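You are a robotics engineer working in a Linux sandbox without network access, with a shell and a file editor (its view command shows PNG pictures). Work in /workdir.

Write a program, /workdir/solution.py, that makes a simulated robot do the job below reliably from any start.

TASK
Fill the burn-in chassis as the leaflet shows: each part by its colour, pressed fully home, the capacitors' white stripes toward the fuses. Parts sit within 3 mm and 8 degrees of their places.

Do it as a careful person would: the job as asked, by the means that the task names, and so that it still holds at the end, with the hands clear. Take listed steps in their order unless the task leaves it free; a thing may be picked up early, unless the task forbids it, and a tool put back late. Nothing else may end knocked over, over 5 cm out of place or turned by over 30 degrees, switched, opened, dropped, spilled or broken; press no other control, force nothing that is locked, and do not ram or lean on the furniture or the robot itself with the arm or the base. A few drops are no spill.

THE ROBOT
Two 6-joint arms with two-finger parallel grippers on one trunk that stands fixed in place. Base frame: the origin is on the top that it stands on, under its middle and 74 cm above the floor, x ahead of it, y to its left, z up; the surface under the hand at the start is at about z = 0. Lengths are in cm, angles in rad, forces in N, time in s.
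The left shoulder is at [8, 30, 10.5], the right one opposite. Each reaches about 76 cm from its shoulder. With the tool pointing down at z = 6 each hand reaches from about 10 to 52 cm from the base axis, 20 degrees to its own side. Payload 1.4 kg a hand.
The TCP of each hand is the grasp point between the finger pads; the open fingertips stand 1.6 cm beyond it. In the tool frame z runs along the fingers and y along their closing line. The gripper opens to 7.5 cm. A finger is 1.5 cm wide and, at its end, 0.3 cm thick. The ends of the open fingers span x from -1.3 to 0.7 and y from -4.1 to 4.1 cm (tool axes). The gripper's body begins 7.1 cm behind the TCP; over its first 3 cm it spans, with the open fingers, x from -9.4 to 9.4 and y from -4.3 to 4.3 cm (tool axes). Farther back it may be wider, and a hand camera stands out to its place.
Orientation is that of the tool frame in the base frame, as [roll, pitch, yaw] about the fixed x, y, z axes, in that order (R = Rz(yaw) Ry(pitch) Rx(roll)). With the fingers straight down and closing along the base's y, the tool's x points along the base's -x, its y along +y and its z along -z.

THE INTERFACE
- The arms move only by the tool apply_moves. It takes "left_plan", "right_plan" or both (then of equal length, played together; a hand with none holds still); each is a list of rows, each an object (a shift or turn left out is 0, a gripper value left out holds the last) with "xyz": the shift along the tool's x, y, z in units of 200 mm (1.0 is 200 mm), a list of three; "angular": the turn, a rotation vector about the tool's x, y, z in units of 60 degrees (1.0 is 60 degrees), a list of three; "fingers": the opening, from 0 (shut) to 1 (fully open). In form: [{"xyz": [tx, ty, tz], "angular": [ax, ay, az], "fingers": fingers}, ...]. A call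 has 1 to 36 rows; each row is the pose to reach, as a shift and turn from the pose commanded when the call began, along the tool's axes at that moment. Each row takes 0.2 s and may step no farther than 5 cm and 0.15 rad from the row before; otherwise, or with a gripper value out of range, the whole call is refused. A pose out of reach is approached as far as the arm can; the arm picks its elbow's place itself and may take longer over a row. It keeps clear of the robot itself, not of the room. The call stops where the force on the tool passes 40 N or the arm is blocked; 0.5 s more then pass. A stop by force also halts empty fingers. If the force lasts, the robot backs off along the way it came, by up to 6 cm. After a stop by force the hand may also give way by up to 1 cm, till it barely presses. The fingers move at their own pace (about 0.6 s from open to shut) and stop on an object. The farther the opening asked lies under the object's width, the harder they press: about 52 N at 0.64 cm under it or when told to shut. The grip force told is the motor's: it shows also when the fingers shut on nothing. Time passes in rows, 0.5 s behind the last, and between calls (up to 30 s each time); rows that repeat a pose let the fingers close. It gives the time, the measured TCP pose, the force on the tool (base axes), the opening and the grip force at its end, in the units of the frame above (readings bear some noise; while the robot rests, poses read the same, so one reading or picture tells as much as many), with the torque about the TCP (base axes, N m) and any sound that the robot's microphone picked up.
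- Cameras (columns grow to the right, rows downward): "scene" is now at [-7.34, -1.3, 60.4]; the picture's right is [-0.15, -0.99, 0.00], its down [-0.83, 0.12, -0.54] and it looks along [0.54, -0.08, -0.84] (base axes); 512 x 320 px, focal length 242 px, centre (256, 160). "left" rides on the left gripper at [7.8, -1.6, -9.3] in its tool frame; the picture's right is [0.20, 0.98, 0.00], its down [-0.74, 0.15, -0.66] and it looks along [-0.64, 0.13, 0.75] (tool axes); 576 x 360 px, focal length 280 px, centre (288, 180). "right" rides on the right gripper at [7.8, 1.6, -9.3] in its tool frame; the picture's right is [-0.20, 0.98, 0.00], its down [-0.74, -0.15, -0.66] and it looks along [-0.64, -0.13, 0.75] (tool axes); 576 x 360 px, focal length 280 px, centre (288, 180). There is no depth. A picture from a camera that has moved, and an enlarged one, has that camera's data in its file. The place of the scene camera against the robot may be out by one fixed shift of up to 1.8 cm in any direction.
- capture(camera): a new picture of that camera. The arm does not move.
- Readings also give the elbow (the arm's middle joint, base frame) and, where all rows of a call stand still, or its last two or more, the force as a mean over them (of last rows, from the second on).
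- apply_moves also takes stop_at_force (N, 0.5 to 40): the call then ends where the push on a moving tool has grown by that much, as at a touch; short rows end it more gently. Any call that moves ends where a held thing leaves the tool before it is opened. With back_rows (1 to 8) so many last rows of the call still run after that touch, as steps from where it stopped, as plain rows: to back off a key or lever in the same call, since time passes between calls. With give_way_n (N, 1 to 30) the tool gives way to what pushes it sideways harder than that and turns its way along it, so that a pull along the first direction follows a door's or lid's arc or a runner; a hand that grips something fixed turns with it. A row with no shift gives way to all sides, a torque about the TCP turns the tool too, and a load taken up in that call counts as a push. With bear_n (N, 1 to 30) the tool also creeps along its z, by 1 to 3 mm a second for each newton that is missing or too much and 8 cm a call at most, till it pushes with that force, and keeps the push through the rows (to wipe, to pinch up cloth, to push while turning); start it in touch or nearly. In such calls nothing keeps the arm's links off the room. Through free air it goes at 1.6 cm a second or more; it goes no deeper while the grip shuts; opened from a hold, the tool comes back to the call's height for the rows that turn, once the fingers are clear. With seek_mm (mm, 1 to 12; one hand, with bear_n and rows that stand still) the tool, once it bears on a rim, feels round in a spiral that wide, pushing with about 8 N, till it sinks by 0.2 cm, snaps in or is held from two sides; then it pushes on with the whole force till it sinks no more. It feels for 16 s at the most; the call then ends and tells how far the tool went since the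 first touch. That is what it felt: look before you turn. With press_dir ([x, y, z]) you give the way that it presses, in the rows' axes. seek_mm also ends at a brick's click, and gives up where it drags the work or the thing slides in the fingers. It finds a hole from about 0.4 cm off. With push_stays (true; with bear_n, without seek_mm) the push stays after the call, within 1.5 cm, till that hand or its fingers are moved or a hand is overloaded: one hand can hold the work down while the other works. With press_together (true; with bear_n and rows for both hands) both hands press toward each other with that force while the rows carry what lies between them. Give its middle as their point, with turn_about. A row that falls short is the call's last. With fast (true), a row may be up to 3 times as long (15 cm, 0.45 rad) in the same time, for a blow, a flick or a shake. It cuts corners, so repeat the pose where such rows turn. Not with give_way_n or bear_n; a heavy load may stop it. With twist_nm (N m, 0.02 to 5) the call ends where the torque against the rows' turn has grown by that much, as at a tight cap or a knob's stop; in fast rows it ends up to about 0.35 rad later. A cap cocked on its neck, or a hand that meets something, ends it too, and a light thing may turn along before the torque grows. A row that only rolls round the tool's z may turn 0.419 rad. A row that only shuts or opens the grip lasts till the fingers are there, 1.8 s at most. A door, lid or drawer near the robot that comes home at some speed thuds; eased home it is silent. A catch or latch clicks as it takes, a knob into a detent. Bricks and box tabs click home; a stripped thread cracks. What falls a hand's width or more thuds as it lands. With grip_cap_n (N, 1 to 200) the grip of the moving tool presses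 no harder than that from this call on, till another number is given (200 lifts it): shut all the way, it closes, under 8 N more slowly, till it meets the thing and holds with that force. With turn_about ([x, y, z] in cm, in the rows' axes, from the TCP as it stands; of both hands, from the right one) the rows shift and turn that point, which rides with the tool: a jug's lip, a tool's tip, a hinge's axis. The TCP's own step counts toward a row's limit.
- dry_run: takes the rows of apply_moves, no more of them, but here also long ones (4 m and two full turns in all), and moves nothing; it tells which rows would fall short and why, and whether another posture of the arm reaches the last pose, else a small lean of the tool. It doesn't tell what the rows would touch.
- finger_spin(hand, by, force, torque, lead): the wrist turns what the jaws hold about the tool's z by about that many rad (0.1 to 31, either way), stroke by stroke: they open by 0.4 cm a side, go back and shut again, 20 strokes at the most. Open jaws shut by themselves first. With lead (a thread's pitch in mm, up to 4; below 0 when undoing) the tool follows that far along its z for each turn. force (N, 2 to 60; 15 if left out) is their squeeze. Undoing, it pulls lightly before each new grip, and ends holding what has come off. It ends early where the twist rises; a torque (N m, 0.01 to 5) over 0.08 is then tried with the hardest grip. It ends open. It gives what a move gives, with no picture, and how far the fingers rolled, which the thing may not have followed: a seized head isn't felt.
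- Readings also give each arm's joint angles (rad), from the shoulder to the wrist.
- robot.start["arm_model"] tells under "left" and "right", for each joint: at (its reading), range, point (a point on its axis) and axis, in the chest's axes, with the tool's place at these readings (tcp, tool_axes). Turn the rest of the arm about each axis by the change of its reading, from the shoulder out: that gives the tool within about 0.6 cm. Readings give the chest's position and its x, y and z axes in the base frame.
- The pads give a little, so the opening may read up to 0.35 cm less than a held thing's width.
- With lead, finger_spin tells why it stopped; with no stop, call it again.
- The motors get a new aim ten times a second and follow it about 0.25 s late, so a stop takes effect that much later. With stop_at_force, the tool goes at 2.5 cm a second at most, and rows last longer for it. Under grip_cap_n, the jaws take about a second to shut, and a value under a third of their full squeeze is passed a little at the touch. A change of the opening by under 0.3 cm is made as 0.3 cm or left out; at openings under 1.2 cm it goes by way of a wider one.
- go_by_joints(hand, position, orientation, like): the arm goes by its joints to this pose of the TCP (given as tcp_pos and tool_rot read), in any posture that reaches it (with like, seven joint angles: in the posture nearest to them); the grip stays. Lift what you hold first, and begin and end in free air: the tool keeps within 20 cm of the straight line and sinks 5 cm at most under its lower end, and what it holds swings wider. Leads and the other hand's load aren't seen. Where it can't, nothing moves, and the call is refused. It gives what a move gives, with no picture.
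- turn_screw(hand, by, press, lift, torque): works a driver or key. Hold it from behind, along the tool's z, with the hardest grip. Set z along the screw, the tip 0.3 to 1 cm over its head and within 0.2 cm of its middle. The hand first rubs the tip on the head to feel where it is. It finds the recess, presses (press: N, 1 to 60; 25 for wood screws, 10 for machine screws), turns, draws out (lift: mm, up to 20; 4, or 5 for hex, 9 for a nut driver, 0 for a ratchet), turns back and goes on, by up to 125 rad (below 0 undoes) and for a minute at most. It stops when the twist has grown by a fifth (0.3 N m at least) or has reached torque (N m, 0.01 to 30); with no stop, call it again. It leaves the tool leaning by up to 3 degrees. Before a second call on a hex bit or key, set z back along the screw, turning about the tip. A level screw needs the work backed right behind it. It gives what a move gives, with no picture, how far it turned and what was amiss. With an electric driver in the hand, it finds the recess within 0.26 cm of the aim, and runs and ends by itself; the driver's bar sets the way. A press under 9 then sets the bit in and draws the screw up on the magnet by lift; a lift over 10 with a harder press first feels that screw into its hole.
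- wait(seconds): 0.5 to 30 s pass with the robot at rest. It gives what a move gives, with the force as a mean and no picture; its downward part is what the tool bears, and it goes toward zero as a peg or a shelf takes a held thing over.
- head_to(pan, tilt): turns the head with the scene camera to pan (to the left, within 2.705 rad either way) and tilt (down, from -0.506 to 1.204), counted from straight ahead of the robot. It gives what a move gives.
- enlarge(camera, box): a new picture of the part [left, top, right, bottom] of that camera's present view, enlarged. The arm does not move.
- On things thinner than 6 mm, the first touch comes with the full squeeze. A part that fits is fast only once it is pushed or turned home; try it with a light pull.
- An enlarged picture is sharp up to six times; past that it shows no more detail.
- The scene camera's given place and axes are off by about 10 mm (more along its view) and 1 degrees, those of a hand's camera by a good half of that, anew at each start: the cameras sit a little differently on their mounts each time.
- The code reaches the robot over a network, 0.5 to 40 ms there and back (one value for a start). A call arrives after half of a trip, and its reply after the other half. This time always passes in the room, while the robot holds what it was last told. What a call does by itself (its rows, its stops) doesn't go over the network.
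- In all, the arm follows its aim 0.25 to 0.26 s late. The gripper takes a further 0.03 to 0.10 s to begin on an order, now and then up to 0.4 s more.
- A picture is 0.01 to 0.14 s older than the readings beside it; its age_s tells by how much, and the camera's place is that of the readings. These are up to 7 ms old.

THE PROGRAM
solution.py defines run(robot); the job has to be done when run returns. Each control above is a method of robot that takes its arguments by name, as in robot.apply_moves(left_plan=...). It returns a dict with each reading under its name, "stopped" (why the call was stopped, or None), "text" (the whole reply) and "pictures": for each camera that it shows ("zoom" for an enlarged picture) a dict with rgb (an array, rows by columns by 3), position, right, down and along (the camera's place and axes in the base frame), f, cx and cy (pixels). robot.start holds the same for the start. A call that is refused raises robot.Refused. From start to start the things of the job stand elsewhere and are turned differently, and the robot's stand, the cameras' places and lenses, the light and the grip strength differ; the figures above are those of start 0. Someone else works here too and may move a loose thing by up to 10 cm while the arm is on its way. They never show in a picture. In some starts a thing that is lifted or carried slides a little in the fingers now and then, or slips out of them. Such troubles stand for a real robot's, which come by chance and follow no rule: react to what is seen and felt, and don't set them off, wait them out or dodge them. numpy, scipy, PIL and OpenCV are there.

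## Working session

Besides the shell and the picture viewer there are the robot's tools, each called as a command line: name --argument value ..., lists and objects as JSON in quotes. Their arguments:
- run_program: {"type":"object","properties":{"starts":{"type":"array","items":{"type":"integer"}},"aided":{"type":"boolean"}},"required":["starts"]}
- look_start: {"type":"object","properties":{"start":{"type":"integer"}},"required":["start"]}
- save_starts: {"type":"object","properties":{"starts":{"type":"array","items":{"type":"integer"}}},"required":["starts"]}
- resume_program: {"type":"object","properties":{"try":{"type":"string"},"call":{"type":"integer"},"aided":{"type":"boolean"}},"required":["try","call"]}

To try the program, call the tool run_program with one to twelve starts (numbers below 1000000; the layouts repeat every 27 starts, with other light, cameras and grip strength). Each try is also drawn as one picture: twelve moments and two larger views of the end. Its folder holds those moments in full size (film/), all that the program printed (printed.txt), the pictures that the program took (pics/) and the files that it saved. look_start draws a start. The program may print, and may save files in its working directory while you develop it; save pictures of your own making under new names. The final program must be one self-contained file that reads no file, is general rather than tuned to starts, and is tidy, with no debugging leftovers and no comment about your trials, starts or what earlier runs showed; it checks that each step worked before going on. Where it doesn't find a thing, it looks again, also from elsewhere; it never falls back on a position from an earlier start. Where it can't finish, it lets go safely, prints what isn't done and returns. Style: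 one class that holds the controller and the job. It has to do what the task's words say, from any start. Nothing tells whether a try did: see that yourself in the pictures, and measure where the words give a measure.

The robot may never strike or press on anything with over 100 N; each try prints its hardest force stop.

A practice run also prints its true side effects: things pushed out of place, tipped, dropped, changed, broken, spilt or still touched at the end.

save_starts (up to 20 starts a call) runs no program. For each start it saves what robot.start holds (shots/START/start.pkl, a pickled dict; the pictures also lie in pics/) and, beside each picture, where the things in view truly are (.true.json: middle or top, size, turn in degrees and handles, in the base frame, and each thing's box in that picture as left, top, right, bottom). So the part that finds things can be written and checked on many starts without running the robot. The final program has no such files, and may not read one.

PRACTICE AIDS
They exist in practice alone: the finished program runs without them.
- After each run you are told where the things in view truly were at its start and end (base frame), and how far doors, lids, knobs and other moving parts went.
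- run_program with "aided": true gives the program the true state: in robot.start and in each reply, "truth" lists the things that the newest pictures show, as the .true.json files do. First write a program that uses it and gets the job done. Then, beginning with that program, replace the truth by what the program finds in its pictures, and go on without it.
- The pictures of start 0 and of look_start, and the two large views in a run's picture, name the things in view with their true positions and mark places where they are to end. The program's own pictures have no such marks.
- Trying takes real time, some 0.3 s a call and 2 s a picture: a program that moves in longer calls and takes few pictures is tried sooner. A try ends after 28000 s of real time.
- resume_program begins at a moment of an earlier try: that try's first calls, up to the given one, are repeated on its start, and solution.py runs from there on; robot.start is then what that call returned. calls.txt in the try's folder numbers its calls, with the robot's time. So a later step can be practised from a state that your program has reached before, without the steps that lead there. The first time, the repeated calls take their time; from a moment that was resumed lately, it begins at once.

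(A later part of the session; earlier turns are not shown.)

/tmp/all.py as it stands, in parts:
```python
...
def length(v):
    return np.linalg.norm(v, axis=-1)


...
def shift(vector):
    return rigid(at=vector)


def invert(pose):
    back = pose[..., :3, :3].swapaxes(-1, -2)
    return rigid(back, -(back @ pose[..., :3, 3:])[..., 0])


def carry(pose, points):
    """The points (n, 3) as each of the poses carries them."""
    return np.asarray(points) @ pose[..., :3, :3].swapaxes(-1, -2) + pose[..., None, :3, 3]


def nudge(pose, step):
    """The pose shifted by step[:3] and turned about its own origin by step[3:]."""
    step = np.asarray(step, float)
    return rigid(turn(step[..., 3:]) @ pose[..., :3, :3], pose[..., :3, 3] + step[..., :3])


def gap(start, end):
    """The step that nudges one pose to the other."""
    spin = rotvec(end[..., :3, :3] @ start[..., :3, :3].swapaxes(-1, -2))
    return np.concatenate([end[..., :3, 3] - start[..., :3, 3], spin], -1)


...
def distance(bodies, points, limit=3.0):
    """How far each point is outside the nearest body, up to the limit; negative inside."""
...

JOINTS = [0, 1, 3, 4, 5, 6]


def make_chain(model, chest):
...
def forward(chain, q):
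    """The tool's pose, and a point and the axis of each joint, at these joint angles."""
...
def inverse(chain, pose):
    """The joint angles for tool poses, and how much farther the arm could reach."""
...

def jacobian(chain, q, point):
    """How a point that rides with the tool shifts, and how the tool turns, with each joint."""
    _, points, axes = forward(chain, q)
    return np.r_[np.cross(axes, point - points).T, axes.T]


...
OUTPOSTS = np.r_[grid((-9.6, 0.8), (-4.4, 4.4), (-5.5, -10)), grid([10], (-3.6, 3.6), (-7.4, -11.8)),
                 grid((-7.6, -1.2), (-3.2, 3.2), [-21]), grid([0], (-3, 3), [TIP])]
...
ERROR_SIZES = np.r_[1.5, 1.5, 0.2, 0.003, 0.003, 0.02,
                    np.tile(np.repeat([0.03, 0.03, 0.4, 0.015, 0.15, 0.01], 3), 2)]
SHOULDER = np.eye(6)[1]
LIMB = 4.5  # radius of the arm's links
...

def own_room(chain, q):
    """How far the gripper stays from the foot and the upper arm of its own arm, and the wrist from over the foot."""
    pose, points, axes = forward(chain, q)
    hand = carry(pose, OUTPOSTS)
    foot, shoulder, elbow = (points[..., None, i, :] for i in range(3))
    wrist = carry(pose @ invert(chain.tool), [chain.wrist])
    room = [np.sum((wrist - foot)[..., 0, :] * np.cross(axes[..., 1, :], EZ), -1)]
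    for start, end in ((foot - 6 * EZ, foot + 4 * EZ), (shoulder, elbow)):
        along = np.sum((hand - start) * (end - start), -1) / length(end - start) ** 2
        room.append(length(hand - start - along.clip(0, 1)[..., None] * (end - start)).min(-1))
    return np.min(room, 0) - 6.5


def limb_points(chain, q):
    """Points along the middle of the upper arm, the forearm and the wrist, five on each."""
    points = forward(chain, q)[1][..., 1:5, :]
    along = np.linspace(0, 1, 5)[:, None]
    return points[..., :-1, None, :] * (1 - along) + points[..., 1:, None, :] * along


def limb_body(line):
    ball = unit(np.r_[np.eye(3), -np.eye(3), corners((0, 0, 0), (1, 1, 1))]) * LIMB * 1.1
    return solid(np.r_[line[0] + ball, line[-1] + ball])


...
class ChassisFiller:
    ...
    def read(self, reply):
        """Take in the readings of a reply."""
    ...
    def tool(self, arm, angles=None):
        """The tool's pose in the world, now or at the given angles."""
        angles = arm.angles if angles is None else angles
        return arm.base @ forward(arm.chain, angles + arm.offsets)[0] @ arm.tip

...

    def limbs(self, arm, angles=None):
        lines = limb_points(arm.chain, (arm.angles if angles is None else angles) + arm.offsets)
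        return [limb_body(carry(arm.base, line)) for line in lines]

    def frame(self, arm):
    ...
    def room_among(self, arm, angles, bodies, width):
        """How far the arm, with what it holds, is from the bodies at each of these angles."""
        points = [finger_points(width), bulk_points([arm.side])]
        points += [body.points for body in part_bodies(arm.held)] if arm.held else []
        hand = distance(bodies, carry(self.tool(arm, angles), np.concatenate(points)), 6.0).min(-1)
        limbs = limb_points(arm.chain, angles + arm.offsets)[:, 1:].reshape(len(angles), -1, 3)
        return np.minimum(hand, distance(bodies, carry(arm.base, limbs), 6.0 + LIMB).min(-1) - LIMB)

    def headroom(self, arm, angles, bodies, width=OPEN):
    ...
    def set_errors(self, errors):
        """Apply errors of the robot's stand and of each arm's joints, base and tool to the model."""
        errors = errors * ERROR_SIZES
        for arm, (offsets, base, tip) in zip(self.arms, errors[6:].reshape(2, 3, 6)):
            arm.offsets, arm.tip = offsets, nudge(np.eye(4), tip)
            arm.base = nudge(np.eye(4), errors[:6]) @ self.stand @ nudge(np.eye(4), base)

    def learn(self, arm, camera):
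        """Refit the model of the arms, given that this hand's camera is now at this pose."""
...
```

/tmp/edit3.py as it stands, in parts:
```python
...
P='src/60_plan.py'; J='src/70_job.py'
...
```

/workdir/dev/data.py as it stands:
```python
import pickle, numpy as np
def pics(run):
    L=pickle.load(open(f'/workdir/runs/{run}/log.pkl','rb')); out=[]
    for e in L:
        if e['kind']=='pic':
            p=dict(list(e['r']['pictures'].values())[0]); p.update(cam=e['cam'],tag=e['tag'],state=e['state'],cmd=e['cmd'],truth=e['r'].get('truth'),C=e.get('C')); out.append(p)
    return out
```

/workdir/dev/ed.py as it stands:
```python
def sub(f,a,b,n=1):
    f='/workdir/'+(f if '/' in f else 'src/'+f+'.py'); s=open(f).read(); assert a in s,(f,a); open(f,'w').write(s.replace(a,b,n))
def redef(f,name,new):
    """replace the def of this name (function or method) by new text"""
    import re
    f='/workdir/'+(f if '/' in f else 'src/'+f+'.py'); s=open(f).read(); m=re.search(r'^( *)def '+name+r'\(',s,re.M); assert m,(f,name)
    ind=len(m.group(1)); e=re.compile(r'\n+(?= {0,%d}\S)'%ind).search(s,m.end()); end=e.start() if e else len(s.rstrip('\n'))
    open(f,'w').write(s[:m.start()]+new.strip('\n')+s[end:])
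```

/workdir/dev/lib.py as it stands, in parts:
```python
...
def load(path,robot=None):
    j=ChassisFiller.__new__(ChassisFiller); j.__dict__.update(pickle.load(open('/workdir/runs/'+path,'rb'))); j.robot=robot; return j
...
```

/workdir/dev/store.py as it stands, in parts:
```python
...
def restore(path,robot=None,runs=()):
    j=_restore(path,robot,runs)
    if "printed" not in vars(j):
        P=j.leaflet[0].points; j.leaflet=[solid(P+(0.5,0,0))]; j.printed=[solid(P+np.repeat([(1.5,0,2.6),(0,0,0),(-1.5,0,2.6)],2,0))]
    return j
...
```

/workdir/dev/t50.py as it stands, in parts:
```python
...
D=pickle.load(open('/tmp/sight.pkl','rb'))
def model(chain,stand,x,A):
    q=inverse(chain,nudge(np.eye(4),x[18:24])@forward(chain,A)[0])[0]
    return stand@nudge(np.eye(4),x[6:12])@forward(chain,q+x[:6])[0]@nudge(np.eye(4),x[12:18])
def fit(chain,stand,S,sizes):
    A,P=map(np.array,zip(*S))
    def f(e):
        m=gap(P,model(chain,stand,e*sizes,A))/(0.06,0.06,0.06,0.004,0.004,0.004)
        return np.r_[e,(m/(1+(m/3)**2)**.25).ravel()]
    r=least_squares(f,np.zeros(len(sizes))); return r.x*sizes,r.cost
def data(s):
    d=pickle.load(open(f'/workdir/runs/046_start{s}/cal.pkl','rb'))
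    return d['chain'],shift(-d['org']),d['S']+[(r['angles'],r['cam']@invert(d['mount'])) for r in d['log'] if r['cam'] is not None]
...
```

```bash
cd /workdir && cat > /tmp/q.py <<'E'
exec(open('/workdir/dev/t50.py').read().split("if __name__")[0])
for s in (126,128):
    chain,stand,S=data(s); A,P=map(np.array,zip(*S))
    x,c=fit(chain,stand,S,np.r_[[.1]*6,3,3,3,.02,.02,.02,[.3]*3,[.01]*3,[0]*6]); m=gap(P,model(chain,stand,x,A))
    R=forward(chain,A)[0]
    print(s)
    for i in range(len(A)):
        d=(invert(stand)@P[i])[:3,3]-R[i,:3,3]
        print('%2d'%i,A[i],'res',m[i,:3],(m[i,3:]*57).round(1),'true-read',d.round(1),'%.1f'%length(d),'*'*int(length(m[i,:3])>.3))
E
python3 /tmp/q.py
```

```text
126
 0 [ 0.63 -0.54  0.65 -0.5   0.05  1.45] res [ 0.06 -0.09 -0.04] [-0.2  0.1  0.1] true-read [ 0.5 -1.9 -1.2] 2.3 
 1 [-0.33 -0.63  0.93 -0.63 -1.15  1.83] res [-0.05 -0.08  0.  ] [-0.   0.1  0.2] true-read [ 1.7 -0.4 -0.6] 1.8 
 2 [ 0.27 -1.32  1.2  -0.78 -0.44  1.67] res [-0.08  0.11 -0.05] [-0.7  0.2  0.1] true-read [ 1.2 -1.  -2.1] 2.6 
 3 [ 1.31 -1.1   1.44 -0.93  1.06 -1.5 ] res [1.46 0.01 0.08] [ 0.7 -0.3 -0.1] true-read [ 0.9 -1.5 -1.6] 2.4 *
 4 [ 0.84 -0.02  0.17 -0.02  0.49 -1.97] res [-0.12 -0.03 -0.03] [-0.1 -0.1 -0.2] true-read [ 1.  -2.2 -0.5] 2.5 
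 5 [ 0.28 -0.53  0.7  -0.55 -0.12 -1.99] res [-0.03 -0.03  0.05] [ 0.1  0.1 -0.1] true-read [ 0.1 -0.9 -1.7] 1.9 
 6 [ 0.88 -0.88  0.78 -0.32  0.71 -1.82] res [-0.1   0.05 -0.17] [-0.  -0.2 -0.4] true-read [ 1.4 -1.8 -1.5] 2.8 
 7 [ 0.03  0.1   0.24 -0.21 -0.96  1.68] res [0.1  0.21 0.03] [-0.1 -0.   0.7] true-read [ 1.3 -1.   0.1] 1.7 
 8 [ 0.33  0.23 -0.22 -0.02 -0.04  1.75] res [0.5  0.08 0.11] [ 0.2 -0.2  0.5] true-read [-0.3 -1.4 -0.4] 1.5 *
 9 [ 0.58 -0.05  0.25 -0.39 -0.29  1.72] res [0.03 0.01 0.01] [ 0.  -0.  -0.2] true-read [ 0.7 -1.9 -0.7] 2.1 
10 [ 0.61  0.15 -0.16 -0.02 -0.33  0.34] res [-0.02  0.03  0.01] [ 0.3  0.3 -0.3] true-read [ 0.7 -1.8  0.2] 2.0 
11 [ 0.21 -0.47  0.94 -1.23 -0.56  1.77] res [-0.01  0.04  0.03] [-0.3 -0.2  0.3] true-read [ 1.1 -1.  -1.8] 2.3 
12 [ 0.21  0.07 -0.04 -0.08 -0.34  1.83] res [0.24 0.03 0.03] [ 0.3 -0.2  0.3] true-read [ 0.1 -1.1 -0.3] 1.2 
13 [ 0.3  -0.1   0.48 -0.71 -0.9   1.34] res [ 0.05  0.08 -0.04] [-0.1  0.  -0. ] true-read [ 1.3 -1.2 -0.4] 1.8 
14 [ 0.77 -0.02  0.01 -0.15  0.11  1.45] res [ 0.09 -0.03 -0.04] [ 0.1 -0.1  0.1] true-read [ 0.6 -2.4 -0.6] 2.5 
15 [ 0.86 -0.11  0.56 -0.61  0.82 -1.57] res [-0.07  0.02 -0.02] [ 0.4  0.1 -0.4] true-read [ 1.5 -1.9 -1.1] 2.6 
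16 [ 0.68  0.27 -0.33 -0.01  0.14 -1.69] res [0.17 0.07 0.05] [ 0.1 -0.  -0.1] true-read [ 0.3 -2.2 -0.7] 2.3 
17 [ 0.39 -0.18  0.39 -0.3   0.1  -1.69] res [ 0.02 -0.01  0.03] [-0.1  0.1  0.2] true-read [ 0.  -1.3 -0.8] 1.5 
18 [ 0.49  0.01  0.05 -0.    0.22 -1.89] res [-0.13 -0.01 -0.08] [-0.1  0.4 -0.2] true-read [ 0.3 -1.6 -0.4] 1.6 
19 [ 1.26 -0.46  0.8  -0.78  0.8  -1.9 ] res [0.04 0.03 0.05] [ 0.4  0.1 -0.5] true-read [ 2.  -2.1 -1.8] 3.4 
20 [ 0.25 -0.21  0.19  0.01 -0.2  -0.51] res [-0.01 -0.08 -0.11] [0.1 0.3 0.2] true-read [ 0.1 -0.8  0.3] 0.9 
21 [ 0.1  -0.52  0.73 -0.51 -0.79  0.74] res [ 0.   -0.03 -0.02] [-0.1 -0.1  0.2] true-read [ 0.9 -0.7 -0.2] 1.1 
22 [-0.04  0.06  0.06 -0.02 -0.88  1.04] res [ 0.23 -0.02 -0.06] [ 0.1 -0.1  0.3] true-read [ 1.1 -0.6  0.5] 1.4 
23 [ 0.57 -0.97  0.99 -0.73 -0.31  1.6 ] res [-0.02 -0.   -0.08] [-0.4 -0.2  0.2] true-read [ 1.  -1.6 -1.8] 2.6 
24 [ 0.19 -0.01  0.14 -0.01 -0.36  1.7 ] res [-0.17 -0.06 -0.08] [-0.1  0.1  0.3] true-read [ 0.6 -0.9  0.2] 1.1 
25 [-0.12 -0.81  1.25 -1.01 -0.97  1.78] res [-0.1  -0.06  0.06] [-0.1 -0.1  0.3] true-read [ 1.5 -0.4 -1.1] 1.9 
26 [ 0.15  0.1   0.05 -0.04 -0.68  1.24] res [0.23 0.02 0.03] [ 0.1  0.  -0. ] true-read [ 0.8 -0.9  0.3] 1.2 
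27 [ 0.03 -0.12  0.45 -0.11 -0.67  0.7 ] res [-0.07 -0.03  0.08] [ 0.   0.7 -0.1] true-read [ 1.1 -0.5  0.7] 1.4 
28 [ 0.37 -0.17  0.21 -0.05 -0.29  0.96] res [-0.09 -0.06 -0.02] [0.  0.1 0.1] true-read [ 0.6 -1.2  0.2] 1.4 
29 [ 0.98 -0.39  0.5  -0.08  0.53 -0.15] res [-0.02 -0.01  0.05] [-0.1 -0.2 -0.4] true-read [ 1.2 -2.3 -0. ] 2.6 
30 [ 1.09  0.21  0.02 -0.03  0.61 -0.8 ] res [-0.05  0.    0.02] [ 0.2  0.1 -0.2] true-read [ 1.6 -2.4  0.1] 2.9 
31 [ 0.53 -0.98  1.18 -0.9   0.37 -1.77] res [ 0.07 -0.01  0.16] [-0.3  0.1 -0.2] true-read [ 0.9 -1.2 -2.5] 2.9 
32 [ 0.58 -0.12  0.14  0.01  0.41 -1.76] res [-0.13 -0.04 -0.07] [-0.1  0.   0.1] true-read [ 0.6 -1.6 -0.5] 1.8 
128
 0 [ 0.51 -0.79  0.91 -0.59 -0.35  0.81] res [-0.1   0.   -0.03] [-0.1 -0.1 -0.3] true-read [ 0.9 -1.1 -1.4] 2.0 
 1 [ 0.98 -0.03 -0.03 -0.01  0.23  1.68] res [-0.   -0.1   0.01] [0.  0.1 0.1] true-read [ 1.3 -2.  -0.6] 2.5 
 2 [ 0.15  0.08  0.32 -0.12 -1.09  1.18] res [-0.07 -0.   -0.01] [-0.1  0.6 -0.1] true-read [ 1.2  0.1 -0.5] 1.3 
 3 [ 1.2  -0.31  0.78 -0.47  0.93 -1.65] res [-0.04  0.05  0.03] [ 0.2 -0.1 -0. ] true-read [ 2.  -0.8 -0.2] 2.2 
 4 [ 0.46 -0.09  0.05 -0.06  0.01 -1.72] res [-0.02 -0.04 -0.06] [-0.1  0.2 -0.2] true-read [ 0.4 -0.8 -0.4] 0.9 
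 5 [ 0.74 -1.04  1.   -0.72  0.36 -1.85] res [0.08 0.02 0.07] [-0.3  0.5 -0.2] true-read [ 1.2 -0.8 -2. ] 2.4 
 6 [ 0.62 -0.44  0.64 -0.55  0.1  -1.63] res [ 0.01  0.1  -0.01] [-0.  -0.1  0.4] true-read [ 0.7 -1.2 -1.1] 1.7 
 7 [ 1.26 -0.56  1.2  -1.38  1.14 -1.73] res [ 0.81  0.32 -0.25] [0.2 0.1 0. ] true-read [ 1.3 -0.6 -0.8] 1.7 *
 8 [ 0.64  0.22 -0.28 -0.01  0.04 -1.94] res [ 0.38  0.21 -0.02] [-0.1 -0.   0. ] true-read [ 0.2 -1.4 -0.5] 1.5 *
 9 [ 1.15 -0.04  0.32 -0.3   0.95 -1.72] res [-0.05  0.    0.01] [-0.2 -0.1 -0. ] true-read [ 1.9 -0.7 -0.3] 2.1 
10 [ 1.11  0.04 -0.12 -0.05  0.66 -1.43] res [ 0.07 -0.01 -0.01] [0.1 0.1 0.3] true-read [ 1.6 -1.1 -0.3] 2.0 
11 [ 0.28 -1.31  1.44 -1.16 -0.71  1.76] res [0.01 0.   0.02] [-0.2 -0.1  0.2] true-read [ 1.8 -0.1 -2.6] 3.1 
12 [ 0.39  0.04 -0.07 -0.01 -0.31  1.08] res [-0.    0.02  0.03] [ 0.1  0.3 -0.2] true-read [ 0.4 -0.9 -0.5] 1.1 
13 [ 0.85 -0.27  0.39 -0.37  0.29  1.85] res [ 0.04 -0.05  0.04] [-0.3  0.1 -0. ] true-read [ 0.9 -1.8 -1.2] 2.4 
14 [ 0.57 -0.23  0.16 -0.05 -0.23  0.9 ] res [-0.04 -0.05 -0.03] [ 0.1  0.1 -0.2] true-read [ 0.7 -1.3 -0.6] 1.5 
15 [-0.03 -0.47  0.76 -0.5  -0.96  1.17] res [-0.04 -0.09 -0.  ] [0.1 0.1 0.2] true-read [ 1.   0.4 -1.1] 1.6 
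16 [ 0.83  0.14 -0.31 -0.01 -0.17  1.63] res [ 0.13  0.04 -0.01] [0.1 0.1 0.2] true-read [ 0.9 -1.8 -1.1] 2.3 
17 [ 0.64 -0.73  1.21 -1.55 -0.46  1.88] res [-0.03  0.01  0.04] [-0.1 -0.2  0.2] true-read [ 2.  -0.4 -2.9] 3.6 
18 [ 0.21  0.07  0.05 -0.02 -0.54  1.56] res [-0.06 -0.03  0.02] [-0.1  0.4 -0.1] true-read [ 0.4 -0.3 -0.5] 0.7 
19 [ 0.42 -0.42  0.54 -0.56 -0.6   1.68] res [-0.03 -0.05 -0.03] [-0.  -0.1  0. ] true-read [ 0.9 -0.6 -1.8] 2.1 
20 [ 0.36  0.41 -0.4  -0.08 -0.82  1.67] res [ 0.95  0.5  -0.05] [-0.  -0.   0.3] true-read [-0.1 -0.9 -1. ] 1.4 *
21 [ 0.17 -0.54  1.13 -1.54 -1.12  1.92] res [-0.02 -0.09 -0.  ] [ 0.1 -0.   0.2] true-read [ 2.2  0.4 -2.1] 3.0 
22 [ 0.5   0.27 -0.29 -0.1  -0.57  1.61] res [0.64 0.29 0.01] [ 0.3 -0.2 -0. ] true-read [ 0.1 -1.2 -1.1] 1.6 *
23 [ 0.5  -0.38  0.9  -1.39 -0.5   1.65] res [ 0.08 -0.05  0.03] [-0.  -0.2  0.1] true-read [ 1.4 -0.4 -2.6] 3.0 
24 [ 0.64 -0.01 -0.13 -0.06 -0.27  1.77] res [-0.06  0.02 -0.02] [0.1 0.  0.2] true-read [ 0.7 -1.4 -1.2] 2.0 
25 [ 0.87 -0.93  1.01 -0.8   0.2   1.76] res [ 0.   -0.03  0.03] [-0.1 -0.1 -0.3] true-read [ 1.4 -1.5 -2.4] 3.1 
26 [ 0.58  0.16 -0.24 -0.01 -0.18  1.74] res [ 0.31  0.17 -0.05] [-0.1 -0.1 -0.1] true-read [ 0.2 -1.5 -0.8] 1.7 *
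27 [ 0.89 -0.57  0.65 -0.51  0.07  0.94] res [-0.13 -0.04 -0.08] [ 0.1 -0.6 -0.2] true-read [ 1.4 -1.9 -1.2] 2.6 
28 [ 0.93  0.2  -0.46  0.01  0.47 -1.86] res [-0.03 -0.01  0.1 ] [ 0.2 -0.2 -0.2] true-read [ 1.3 -1.2 -1. ] 2.0 
29 [ 0.74 -0.13  0.35 -0.68  0.09 -1.88] res [0.   0.04 0.09] [ 0.  -0.  -0.3] true-read [ 0.9 -1.2 -1.6] 2.2 
30 [ 0.78 -0.06  0.07 -0.03  0.17 -1.79] res [-0.1  -0.09 -0.04] [-0.1  0.2  0.1] true-read [ 1.  -1.2 -0.3] 1.6 
31 [ 0.4  -0.27  0.3  -0.31  0.08 -1.48] res [-0.04 -0.05  0.06] [-0.2 -0.   0.3] true-read [ 0.4 -0.6 -0.8] 1.1 
32 [ 0.92  0.19 -0.07 -0.02  0.35 -1.54] res [-0.13 -0.1   0.01] [-0.1  0.1 -0.2] true-read [ 1.5 -1.2  0.1] 1.9 
```

```bash
cd /workdir && cat > /tmp/q.py <<'E'
exec(open('/workdir/dev/t50.py').read().split("if __name__")[0])
for s in (126,128):
    chain,stand,S=data(s); A,P=map(np.array,zip(*S))
    x,c=fit(chain,stand,S,np.r_[[.1]*6,3,3,3,.02,.02,.02,[.3]*3,[.01]*3,[0]*6]); M=model(chain,stand,x,A); m=gap(P,M)
    tip=invert(nudge(np.eye(4),x[12:18]))
    qt=inverse(chain,invert(stand)@P@tip)[0]; qm=inverse(chain,invert(stand)@M@tip)[0]
    print(s,x[:6]*57)
    for i in np.argsort(length(m[:,:3]))[::-1][:16]:
        print('%2d'%i,A[i],'%.2f'%length(m[i,:3]),'true',((qt[i]-A[i])*57).round(1),'model',((qm[i]-A[i])*57).round(1))
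E
python3 /tmp/q.py
```

```text
126 [-0.58  0.72  0.1   6.66 -1.5   0.84]
 3 [ 1.31 -1.1   1.44 -0.93  1.06 -1.5 ] 1.46 true [-6.1 -1.9  3.2 -2.  -4.1 -9. ] model [-11.6  -1.9   4.5 -10.2  -7.5 -16.5]
 8 [ 0.33  0.23 -0.22 -0.02 -0.04  1.75] 0.52 true [-2.   6.3 -9.2  9.9 -1.4 -0.3] model [ -2.1   7.9 -12.3  11.2  -1.4  -0.9]
12 [ 0.21  0.07 -0.04 -0.08 -0.34  1.83] 0.25 true [-1.8  6.5 -9.   9.8 -1.4 -0.3] model [ -1.9   7.2 -10.   10.1  -1.6  -0.8]
22 [-0.04  0.06  0.06 -0.02 -0.88  1.04] 0.24 true [-1.   6.6 -9.   9.8 -1.7  0.2] model [ -1.    7.5 -10.2  10.4  -1.7  -0.3]
26 [ 0.15  0.1   0.05 -0.04 -0.68  1.24] 0.24 true [-1.6  6.6 -9.1 10.2 -1.4 -0.8] model [ -1.7   7.3 -10.2  10.7  -1.4  -0.9]
 7 [ 0.03  0.1   0.24 -0.21 -0.96  1.68] 0.23 true [-1.6  6.1 -8.2  9.7 -1.8 -0.2] model [-1.3  7.  -9.7 10.9 -1.6 -0.8]
 6 [ 0.88 -0.88  0.78 -0.32  0.71 -1.82] 0.20 true [-8.   1.6  0.5 -1.  -4.2 -8.7] model [-7.5  1.7  0.9 -1.1 -3.7 -7.7]
24 [ 0.19 -0.01  0.14 -0.01 -0.36  1.7 ] 0.20 true [-1.9  6.8 -8.9  9.3 -1.5 -0.5] model [-1.9  6.6 -8.5  9.3 -1.3 -0.8]
16 [ 0.68  0.27 -0.33 -0.01  0.14 -1.69] 0.19 true [-2.9  5.7 -8.5  9.3 -1.2 -1.7] model [-3.   6.4 -9.8  9.8 -1.2 -1.8]
31 [ 0.53 -0.98  1.18 -0.9   0.37 -1.77] 0.18 true [-5.8  5.4 -0.7  0.3 -4.7 -3.9] model [-5.7  5.8 -1.4  0.9 -4.4 -3.8]
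32 [ 0.58 -0.12  0.14  0.01  0.41 -1.76] 0.16 true [-3.5  4.8 -5.7  6.2 -1.1 -2.4] model [-3.4  4.5 -5.   6.  -1.  -2.3]
18 [ 0.49  0.01  0.05 -0.    0.22 -1.89] 0.15 true [-2.9  5.3 -6.9  7.4 -0.9 -1.9] model [-2.9  5.4 -6.9  7.7 -1.1 -1.7]
 2 [ 0.27 -1.32  1.2  -0.78 -0.44  1.67] 0.15 true [-6.4  7.3 -0.4  1.5 -6.2 -3.3] model [-5.5  7.4 -0.8  2.  -5.2 -3.2]
25 [-0.12 -0.81  1.25 -1.01 -0.97  1.78] 0.13 true [-0.7  8.  -3.6  2.2 -2.   1.2] model [-0.9  8.  -3.9  3.2 -2.1  0.3]
20 [ 0.25 -0.21  0.19  0.01 -0.2  -0.51] 0.13 true [-2.2  5.8 -6.5  7.5 -1.3 -0.8] model [-2.4  6.  -6.5  7.7 -1.4 -1.2]
 4 [ 0.84 -0.02  0.17 -0.02  0.49 -1.97] 0.13 true [-4.   3.3 -3.8  5.3 -0.5 -3.3] model [-3.9  3.2 -3.5  5.3 -0.5 -3. ]
128 [ 0.11 -0.23 -0.22  6.52  1.5  -1.28]
20 [ 0.36  0.41 -0.4  -0.08 -0.82  1.67] 1.07 true [-0.4  5.7 -9.2 10.2  1.8 -1.9] model [ -0.2  12.2 -21.4  16.1   1.9  -2. ]
 7 [ 1.26 -0.56  1.2  -1.38  1.14 -1.73] 0.90 true [-3.5  1.7  1.1 -2.8 -0.7 -8.7] model [ -4.9   3.2   0.8  -6.3  -1.8 -10.9]
22 [ 0.5   0.27 -0.29 -0.1  -0.57  1.61] 0.71 true [-0.6  6.5 -9.9 10.6  1.9 -2.4] model [ -0.7   8.9 -14.2  12.2   1.8  -2.4]
 8 [ 0.64  0.22 -0.28 -0.01  0.04 -1.94] 0.43 true [-1.1  6.  -8.8  9.1  1.8 -2.7] model [ -1.2   7.6 -11.5  10.2   1.8  -2.7]
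26 [ 0.58  0.16 -0.24 -0.01 -0.18  1.74] 0.35 true [-1.   6.3 -9.2  9.4  1.7 -2.7] model [ -1.    7.5 -11.1  10.1   1.8  -2.6]
32 [ 0.92  0.19 -0.07 -0.02  0.35 -1.54] 0.16 true [-2.1  5.3 -7.2  7.3  2.3 -3.9] model [-2.1  5.  -6.9  7.4  2.2 -3.7]
27 [ 0.89 -0.57  0.65 -0.51  0.07  0.94] 0.15 true [-3.5  5.  -3.4  4.9  0.1 -5.1] model [-3.2  4.4 -2.5  4.3  0.6 -4.6]
30 [ 0.78 -0.06  0.07 -0.03  0.17 -1.79] 0.14 true [-1.9  5.3 -6.2  6.8  2.  -3.4] model [-1.9  5.1 -5.8  6.7  1.9 -3.5]
16 [ 0.83  0.14 -0.31 -0.01 -0.17  1.63] 0.13 true [-1.6  6.2 -8.7  9.2  1.7 -3.1] model [-1.8  6.7 -9.5  9.5  1.6 -3.4]
 0 [ 0.51 -0.79  0.91 -0.59 -0.35  0.81] 0.11 true [-2.   6.3 -3.2  4.1  0.8 -3.9] model [-1.8  5.9 -2.9  4.   1.1 -3.4]
 6 [ 0.62 -0.44  0.64 -0.55  0.1  -1.63] 0.10 true [-1.8  5.2 -4.2  5.2  1.3 -3.1] model [-1.7  5.2 -4.1  5.   1.3 -3.3]
 5 [ 0.74 -1.04  1.   -0.72  0.36 -1.85] 0.10 true [-3.8  4.3  0.2 -0.  -0.9 -5.1] model [-3.9  4.9 -0.6  0.8 -0.9 -5. ]
28 [ 0.93  0.2  -0.46  0.01  0.47 -1.86] 0.10 true [-2.   6.5 -9.2  8.2  1.3 -4.2] model [-2.   6.2 -9.   8.   1.3 -3.9]
 1 [ 0.98 -0.03 -0.03 -0.01  0.23  1.68] 0.10 true [-2.3  4.6 -5.1  6.3  1.8 -3.9] model [-2.5  4.3 -4.8  6.2  1.7 -4.1]
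23 [ 0.5  -0.38  0.9  -1.39 -0.5   1.65] 0.10 true [-1.   5.8 -5.1  6.4  0.9 -2.4] model [-1.1  5.8 -5.2  6.4  0.8 -2.7]
29 [ 0.74 -0.13  0.35 -0.68  0.09 -1.88] 0.10 true [-1.8  5.  -5.1  6.3  0.9 -3.6] model [-1.7  5.  -5.4  6.6  1.  -3.3]
```

```bash
cd /workdir && tail -qn1 runs/045_start*/out.txt | tr '\n' ' '; grep -n "offsets\|\.base\|\.tip\b" src/*.py | cut -c1-170; cat > dev/t51.py <<'E'
exec(open('/workdir/dev/t50.py').read().split("if __name__")[0])
def drawn(chain,poses,way,limit,n=3):
    start=inverse(chain,poses)[0]; share=np.ones(poses.shape[:-2]+(1,))
    for _ in range(n):
        t=abs(inverse(chain,shift(share*way)@poses)[0]-start).max(-1,keepdims=True)
        share=np.minimum(share*limit/(t+1e-9),1)
    return shift(share*way)@poses
VAR='post'; LIM=.16
def model(chain,stand,x,A):
    c=(chain.tool-forward(chain,x[:6])[0])[:3,3]+x[18:21]
    if VAR=='post': P=drawn(chain,forward(chain,A+x[:6])[0],c,LIM)
    elif VAR=='pre': P=forward(chain,inverse(chain,drawn(chain,forward(chain,A)[0],c,LIM))[0]+x[:6])[0]
    elif VAR=='joint':
        u=A+x[:6]; d=inverse(chain,shift(c)@forward(chain,u)[0])[0]-u; P=forward(chain,u+d*np.minimum(1,LIM/abs(d).max(-1,keepdims=True).clip(1e-9)))[0]
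    return stand@nudge(np.eye(4),x[6:12])@P@nudge(np.eye(4),x[12:18])
if __name__=='__main__':
  sets=[(s,)+data(s) for s in (126,128,110)]
  for run,k,org in (('045_start126',1,(37.5,-11,0)),('045_start110',1,(37.5,-6,0))):
    ch,_,S,T=D[run][2][k]; sets.append((run,ch,shift(-np.array(org)),S+T))
  for s,chain,stand,S in sets:
    A,P=map(np.array,zip(*S))
    for VAR,LIM,cs in (('post',.15,1e-3),('post',.16,1e-3),('post',.16,.3),('pre',.15,1e-3),('pre',.16,1e-3),('joint',.16,1e-3)):
        x,c=fit(chain,stand,S,np.r_[[.03]*3,[.05]*3,.3,.3,.3,.015,.015,.015,[.15]*3,[.01]*3,[cs]*3]); e=length(gap(P,model(chain,stand,x,A))[:,:3])
        print(s,VAR,LIM,cs,'%.0f med %.2f max %.2f'%(c,np.median(e),e.max()),x[:6]*57,x[6:9],x[9:12]*57,x[12:15],x[18:21])
E
python3 dev/t51.py
```

```text
[1058 1449.1] cpu 87 [1211 1626.2] cpu 100 [1335 1723.7] cpu 115 [1664 2125.3] cpu 185 [1258 1733.2] cpu 143 [1373 1749.9] cpu 99 [1231 1769.7] cpu 107 [1433 2195.9] cpu 304 [1183 1652.2] cpu 100 [1302 1658.4] cpu 96 [1457 2153.4] cpu 127 [  66   86.2] cpu 9 src/50_ctl.py:107:        return arm.base @ forward(arm.chain, angles + arm.offsets)[0] @ arm.tip
src/50_ctl.py:111:        angles, spare = inverse(arm.chain, invert(arm.base) @ poses @ invert(arm.tip))
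src/50_ctl.py:112:        angles = angles - arm.offsets
src/50_ctl.py:170:        lines = limb_points(arm.chain, (arm.angles if angles is None else angles) + arm.offsets)
src/50_ctl.py:171:        return [limb_body(carry(arm.base, line)) for line in lines]
src/50_ctl.py:175:        return [moved(body, arm.base) for body in (TRUNK, AISLE)]
src/50_ctl.py:210:        limbs = limb_points(arm.chain, angles + arm.offsets)[:, 1:].reshape(len(angles), -1, 3)
src/50_ctl.py:211:        return np.minimum(hand, distance(bodies, carry(arm.base, limbs), 6.0 + LIMB).min(-1) - LIMB)
src/50_ctl.py:257:        foot = moved(solid(drum(7.5, (0, 20), centre=arm.chain.points[0, :2])), arm.base)
src/55_cal.py:42:        for arm, (offsets, base, tip) in zip(self.arms, errors[6:].reshape(2, 3, 6)):
src/55_cal.py:43:            arm.offsets, arm.tip = offsets, nudge(np.eye(4), tip)
src/55_cal.py:44:            arm.base = nudge(np.eye(4), errors[:6]) @ self.stand @ nudge(np.eye(4), base)
src/55_cal.py:66:        tools = arm.base @ rigid(about(EZ, arm.side * yaw) @ DOWN, np.c_[x, -arm.side * y, np.full(len(x), 11)])
src/60_plan.py:164:        radius = length((carry(invert(arm.base), places) - arm.chain.points[0])[:, :2])
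src/60_plan.py:240:            limbs.append(carry(each.base, limb_points(each.chain, q + each.offsets).reshape(len(q), -1, 3)))
126 post 0.15 0.001 134 med 0.11 max 0.34 [-0.13  0.42  0.02  6.56 -1.55  1.06] [ 0.3   0.   -0.11] [ 0.11 -0.32 -0.3 ] [-0.08 -0.02 -0.17] [-0. -0. -0.]
126 post 0.16 0.001 119 med 0.11 max 0.30 [-0.09  0.53  0.25  6.42 -1.54  1.  ] [ 0.35  0.06 -0.18] [ 0.2  -0.49 -0.33] [-0.09 -0.02 -0.17] [-0. -0. -0.]
126 post 0.16 0.3 112 med 0.10 max 0.27 [-0.5   0.68  0.5   6.27 -1.52  0.86] [ 0.3   0.04 -0.21] [ 0.31 -0.69  0.08] [-0.09 -0.01 -0.17] [-0.13 -0.23 -0.05]
126 pre 0.15 0.001 157 med 0.13 max 0.36 [ 0.11  0.61 -0.14  6.8  -1.23  1.15] [ 0.46  0.05 -0.18] [ 0.17 -0.56 -0.54] [-0.07 -0.04 -0.14] [-0. -0. -0.]
126 pre 0.16 0.001 139 med 0.11 max 0.38 [ 0.14  0.72  0.05  6.71 -1.2   1.06] [ 0.51  0.1  -0.22] [ 0.26 -0.71 -0.57] [-0.07 -0.04 -0.13] [-0. -0. -0.]
126 joint 0.16 0.001 125 med 0.11 max 0.37 [-0.    0.57  0.08  6.56 -1.5   1.  ] [ 0.37  0.11 -0.16] [ 0.23 -0.48 -0.41] [-0.09 -0.02 -0.16] [-0. -0. -0.]
128 post 0.15 0.001 96 med 0.11 max 0.35 [ 0.13 -0.06  0.    6.06  1.51 -1.38] [-0.06 -0.17 -0.02] [-0.43  0.13  0.08] [-0.11  0.01 -0.12] [-0. -0. -0.]
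128 post 0.16 0.001 86 med 0.09 max 0.34 [-0.02 -0.12 -0.01  6.17  1.52 -1.4 ] [-0.17 -0.26 -0.01] [-0.42  0.13  0.24] [-0.11  0.01 -0.13] [-0.  0. -0.]
128 post 0.16 0.3 81 med 0.10 max 0.31 [ 0.01 -0.2  -0.04  6.29  1.53 -1.33] [-0.05 -0.38  0.  ] [-0.42  0.13  0.23] [-0.11  0.   -0.14] [-0.14  0.16 -0.01]
128 pre 0.15 0.001 111 med 0.11 max 0.40 [ 0.42 -0.01 -0.05  6.18  1.76 -1.36] [ 0.11 -0.06 -0.03] [-0.32  0.01 -0.15] [-0.1   0.   -0.11] [-0. -0. -0.]
128 pre 0.16 0.001 109 med 0.10 max 0.39 [ 0.29 -0.04  0.04  6.21  1.75 -1.36] [ 0.03 -0.1  -0.03] [-0.28 -0.04 -0.03] [-0.1  -0.   -0.11] [-0. -0. -0.]
128 joint 0.16 0.001 103 med 0.11 max 0.48 [-0.   -0.13 -0.05  6.16  1.54 -1.41] [-0.17 -0.26  0.  ] [-0.43  0.17  0.22] [-0.1   0.01 -0.13] [-0.  0. -0.]
110 post 0.15 0.001 77 med 0.09 max 0.25 [-0.88  0.02 -0.66 -3.85 -1.89  4.3 ] [-0.09 -0.09 -0.22] [-0.28 -0.    0.19] [-0.08  0.02 -0.18] [0. 0. 0.]
110 post 0.16 0.001 76 med 0.09 max 0.25 [-0.7  -0.01 -0.66 -3.85 -1.89  4.33] [ 0.    0.05 -0.21] [-0.3   0.02 -0.  ] [-0.08  0.01 -0.18] [0. 0. 0.]
110 post 0.16 0.3 76 med 0.09 max 0.25 [-0.5  -0.04 -0.69 -3.82 -1.89  4.36] [-0.01  0.22 -0.24] [-0.32  0.05 -0.2 ] [-0.08  0.01 -0.18] [ 0.11 -0.04  0.04]
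110 pre 0.15 0.001 75 med 0.09 max 0.24 [-0.68  0.16 -0.55 -3.96 -1.79  4.31] [ 0.07  0.02 -0.24] [-0.17 -0.17 -0.01] [-0.08 -0.   -0.14] [ 0. -0.  0.]
110 pre 0.16 0.001 75 med 0.09 max 0.23 [-0.48  0.13 -0.58 -3.93 -1.81  4.37] [ 0.16  0.17 -0.23] [-0.2  -0.14 -0.22] [-0.08 -0.01 -0.13] [-0. -0. -0.]
110 joint 0.16 0.001 76 med 0.09 max 0.25 [-0.68 -0.01 -0.67 -3.85 -1.9   4.34] [ 0.01  0.06 -0.21] [-0.31  0.02 -0.02] [-0.08  0.01 -0.18] [0. 0. 0.]
045_start126 post 0.15 0.001 170 med 0.12 max 0.46 [ 0.21  0.63 -0.09  6.65 -1.56  1.05] [ 0.48  0.24 -0.13] [ 0.15 -0.42 -0.65] [-0.06 -0.04 -0.19] [-0. -0. -0.]
045_start126 post 0.16 0.001 158 med 0.11 max 0.46 [ 0.21  0.75  0.09  6.6  -1.57  0.98] [ 0.52  0.29 -0.22] [ 0.24 -0.61 -0.66] [-0.07 -0.03 -0.21] [-0. -0. -0.]
045_start126 post 0.16 0.3 150 med 0.11 max 0.43 [-0.67  0.9   0.32  6.5  -1.57  0.81] [ 0.41  0.03 -0.5 ] [ 0.35 -0.81  0.19] [-0.08 -0.02 -0.23] [-0.3  -0.29  0.19]
045_start126 pre 0.15 0.001 181 med 0.14 max 0.41 [ 0.64  0.93 -0.24  6.87 -1.19  1.16] [ 0.77  0.39 -0.23] [ 0.27 -0.74 -1.05] [-0.03 -0.05 -0.18] [-0. -0. -0.]
045_start126 pre 0.16 0.001 174 med 0.13 max 0.41 [ 0.63  1.07 -0.07  6.79 -1.19  1.08] [ 0.8   0.42 -0.3 ] [ 0.37 -0.91 -1.06] [-0.03 -0.05 -0.19] [-0. -0. -0.]
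045_start126 joint 0.16 0.001 174 med 0.11 max 0.50 [ 0.37  0.75 -0.09  6.74 -1.56  1.01] [ 0.57  0.39 -0.2 ] [ 0.24 -0.57 -0.82] [-0.06 -0.04 -0.21] [-0. -0. -0.]
045_start110 post 0.15 0.001 76 med 0.10 max 0.27 [-0.95  0.06 -0.89 -3.6  -1.81  4.27] [-0.13 -0.1  -0.23] [-0.29 -0.    0.22] [-0.05  0.02 -0.23] [-0.  0.  0.]
045_start110 post 0.16 0.001 78 med 0.11 max 0.29 [-0.67  0.04 -0.98 -3.47 -1.83  4.27] [ 0.01  0.11 -0.23] [-0.29 -0.02 -0.05] [-0.05  0.01 -0.23] [0. 0. 0.]
045_start110 post 0.16 0.3 73 med 0.10 max 0.26 [-0.87 -0.01 -0.9  -3.58 -1.8   4.31] [ 0.16  0.02 -0.49] [-0.31  0.05  0.16] [-0.05  0.01 -0.24] [-0.28 -0.07  0.29]
045_start110 pre 0.15 0.001 77 med 0.11 max 0.25 [-0.65  0.25 -0.95 -3.52 -1.7   4.31] [ 0.06  0.08 -0.27] [-0.13 -0.19 -0.05] [-0.03  0.   -0.19] [-0. -0.  0.]
045_start110 pre 0.16 0.001 81 med 0.13 max 0.25 [-0.52  0.21 -1.07 -3.42 -1.71  4.36] [ 0.11  0.17 -0.24] [-0.17 -0.15 -0.19] [-0.03 -0.01 -0.18] [-0. -0.  0.]
045_start110 joint 0.16 0.001 78 med 0.11 max 0.29 [-0.7   0.02 -0.99 -3.46 -1.83  4.26] [-0.01  0.09 -0.22] [-0.3  -0.01 -0.03] [-0.05  0.01 -0.23] [0. 0. 0.]
```

```bash
cd /workdir && cp -r src /tmp/src_046 && python3 - <<'E'
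exec(open('/workdir/dev/ed.py').read())
sub('10_geom','''def jacobian(chain, q, point):''','''def drifted(chain, poses, way):
    """The tool poses shifted by the way, or by as much of it as turns no joint farther than it can drift."""
    start, shares = inverse(chain, poses)[0], np.ones(poses.shape[:-2] + (1,))
    for _ in range(4):
        turned = abs(inverse(chain, shift(shares * way) @ poses)[0] - start).max(-1, keepdims=True)
        shares = np.minimum(shares * (DRIFT / (turned + 1e-9)) ** 0.9, 1)
        if shares.min(initial=1) == 1:
            break
    return shift(shares * way) @ poses


def jacobian(chain, q, point):''')
sub('10_geom','''JOINTS = [0, 1, 3, 4, 5, 6]
''','''JOINTS = [0, 1, 3, 4, 5, 6]
DRIFT = 0.16  # how far a joint's error changes with the posture at most
''')
sub('25_hand','''                    np.tile(np.repeat([0.03, 0.03, 0.4, 0.015, 0.15, 0.01], 3), 2)]''','''                    np.tile(np.repeat([0.015, 0.045, 0.3, 0.01, 0.15, 0.01], 3), 2)]''')
sub('55_cal','''        """Apply errors of the robot's stand and of each arm's joints, base and tool to the model."""''','''        """Apply errors of the robot's stand and of each arm's joints, base and tool to the model.

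        Whatever the offsets of the joints, the tool is where it is read to be in the first posture.
        """''')
sub('55_cal','''            arm.offsets, arm.tip = offsets, nudge(np.eye(4), tip)
''','''            arm.offsets, arm.tip = offsets, nudge(np.eye(4), tip)
            arm.drift = (arm.chain.tool - forward(arm.chain, offsets)[0])[:3, 3]
''')
sub('50_ctl','''        return arm.base @ forward(arm.chain, angles + arm.offsets)[0] @ arm.tip
''','''        return arm.base @ drifted(arm.chain, forward(arm.chain, angles + arm.offsets)[0], arm.drift) @ arm.tip
''')
redef('50_ctl','solve','''    def posture(self, arm, poses):
        """The true angles for tool poses in the world, and how far these are from a limit."""
        angles, spare = inverse(arm.chain, invert(arm.base) @ poses @ invert(arm.tip))
        return angles, np.minimum(leeway(arm.chain, angles), spare / 19)

    def solve(self, arm, poses):
        """The angles to be read at tool poses in the world, and how far these or the true ones are from a limit."""
        angles, margins = self.posture(arm, poses)
        near = margins > -0.2
        read, spare = inverse(arm.chain, drifted(arm.chain, invert(arm.base) @ poses[near] @ invert(arm.tip), -arm.drift))
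        angles[near], margins = read - arm.offsets, np.array(margins)
        margins[near] = np.min([margins[near], leeway(arm.chain, angles[near]), spare / 19], 0)
        return angles, margins
''')
sub('25_hand','''def own_room(chain, q):''','''def leeway(chain, q):
    """How far the joints are from their limits, and the wrist from lying crosswise."""
    return (np.minimum(q - chain.low, chain.high - q) - (0, 0, 0, 0, 0.25, 0)).min(-1)


def own_room(chain, q):''')
sub('50_ctl','''    def limbs(self, arm, angles=None):
        lines = limb_points(arm.chain, (arm.angles if angles is None else angles) + arm.offsets)
        return [limb_body(carry(arm.base, line)) for line in lines]
''','''    def limb_lines(self, arm, tools):
        """Points along each link of the arm, with its tool at these poses."""
        return carry(arm.base, limb_points(arm.chain, self.posture(arm, tools)[0]))

    def limbs(self, arm, angles=None):
        return [limb_body(line) for line in self.limb_lines(arm, self.tool(arm, angles))]
''')
sub('50_ctl','''        hand = distance(bodies, carry(self.tool(arm, angles), np.concatenate(points)), 6.0).min(-1)
        limbs = limb_points(arm.chain, angles + arm.offsets)[:, 1:].reshape(len(angles), -1, 3)
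        return np.minimum(hand, distance(bodies, carry(arm.base, limbs), 6.0 + LIMB).min(-1) - LIMB)
''','''        tools = self.tool(arm, angles)
        hand = distance(bodies, carry(tools, np.concatenate(points)), 6.0).min(-1)
        return np.minimum(hand, distance(bodies, self.limb_lines(arm, tools)[:, 1:], 6.0 + LIMB).min((1, 2)) - LIMB)
''')
sub('60_plan','''            limbs.append(carry(each.base, limb_points(each.chain, q + each.offsets).reshape(len(q), -1, 3)))
            hands.append(carry(self.tool(each, q), OUTPOSTS))
''','''            tools = self.tool(each, q)
            limbs.append(self.limb_lines(each, tools).reshape(len(q), -1, 3))
            hands.append(carry(tools, OUTPOSTS))
''')
E
cat dev/ed.py; cat > dev/t52.py <<'E'
exec(open('/workdir/dev/lib.py').read())
D=pickle.load(open('/tmp/sight.pkl','rb'))
def refit(j):
    j.errors=np.zeros(42); j.set_errors(j.errors); keep=[list(a.sightings) for a in j.arms]; now=[a.angles for a in j.arms]
    for a in j.arms: a.sightings=[]
    for a,S,q in zip(j.arms,keep,now):
        for ang,P in S: a.angles=ang; j.learn(a,P@a.mount)
        a.angles=q
if __name__=='__main__':
  for run in D:
    j=restore(run+'/end.pkl'); t=time.time(); refit(j); s='%s %.1fs'%(run[-3:],time.time()-t)
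    for a,(_,_,S,T) in zip(j.arms,D[run][2]):
        A,P=map(np.array,zip(*S)); s+=' | %s res %.2f'%(a.name[0],length(gap(P,j.tool(a,A))[:,:3]).max())
        if T: A,P=map(np.array,zip(*T)); m=length(gap(P,j.tool(a,A))[:,:3]); s+=' n%d med %.2f max %.2f'%(len(m),np.median(m),m.max())
        Q=j.rng.uniform(a.chain.low,a.chain.high,(3000,6)); Q=Q[own_room(a.chain,Q)>0]; P=j.tool(a,Q); q,m=j.solve(a,P); k=m>-.05
        e=length(gap(P[k],j.tool(a,q[k]))[:,:3]); s+=' trip %.3f %.3f'%(np.percentile(e,99),e.max())
    print(s)
  print(j.solve(a,j.tool(a,a.rest)),j.solve(a,shift((200,0,0))),j.solve(a,np.zeros((0,4,4)))[0].shape)
E
python3 dev/t52.py
```

```text
def sub(f,a,b,n=1):
    f='/workdir/'+(f if '/' in f else 'src/'+f+'.py'); s=open(f).read(); assert a in s,(f,a); open(f,'w').write(s.replace(a,b,n))
def redef(f,name,new):
    """replace the def of this name (function or method) by new text"""
    import re
    f='/workdir/'+(f if '/' in f else 'src/'+f+'.py'); s=open(f).read(); m=re.search(r'^( *)def '+name+r'\(',s,re.M); assert m,(f,name)
    ind=len(m.group(1)); e=re.compile(r'\n+(?= {0,%d}\S)'%ind).search(s,m.end()); end=e.start() if e else len(s.rstrip('\n'))
    open(f,'w').write(s[:m.start()]+new.strip('\n')+s[end:])
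108 4.2s | l res 0.16 n12 med 0.13 max 0.27 trip 0.007 0.012 | r res 0.15 n24 med 0.13 max 0.26 trip 0.006 0.007
109 3.9s | l res 0.12 trip 0.005 0.005 | r res 0.20 n40 med 0.12 max 0.32 trip 0.010 0.010
110 4.4s | l res 0.17 n18 med 0.14 max 0.29 trip 0.003 0.003 | r res 0.13 n24 med 0.23 max 0.36 trip 0.008 0.025
116 3.8s | l res 0.09 n23 med 0.17 max 5.09 trip 0.009 0.010 | r res 0.09 n35 med 0.16 max 0.29 trip 0.008 0.010
120 3.7s | l res 0.13 n3 med 0.09 max 0.13 trip 0.003 0.003 | r res 0.09 n34 med 0.11 max 0.33 trip 0.004 0.010
126 4.0s | l res 0.07 n8 med 0.25 max 0.42 trip 0.010 0.012 | r res 0.10 n35 med 0.19 max 0.68 trip 0.015 0.030
127 3.8s | l res 0.12 n3 med 0.17 max 0.18 trip 0.008 0.011 | r res 0.09 n36 med 0.12 max 0.25 trip 0.004 0.005
128 4.9s | l res 0.11 n3 med 0.06 max 0.07 trip 0.010 0.014 | r res 0.24 n1 med 0.46 max 0.46 trip 0.010 0.029
129 4.5s | l res 0.11 n2 med 0.31 max 0.54 trip 0.005 0.024 | r res 0.10 n12 med 0.11 max 0.28 trip 0.001 0.004
130 3.8s | l res 0.08 n21 med 0.17 max 0.27 trip 0.003 0.003 | r res 0.14 n33 med 0.14 max 0.29 trip 0.004 0.005
132 3.7s | l res 0.13 n9 med 0.12 max 0.20 trip 0.006 0.007 | r res 0.12 n32 med 0.10 max 0.27 trip 0.004 0.005
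134 2.3s | l res 0.13 trip 0.004 0.004 | r res 0.05 trip 0.010 0.010
(array([-1.3 , -0.53,  0.38, -0.07,  0.  , -0.  ]), array(0.17)) (array([ 0.08,  1.28, -1.04,  2.89, -0.  , -0.1 ]), array(-9.31)) (0, 6)
```

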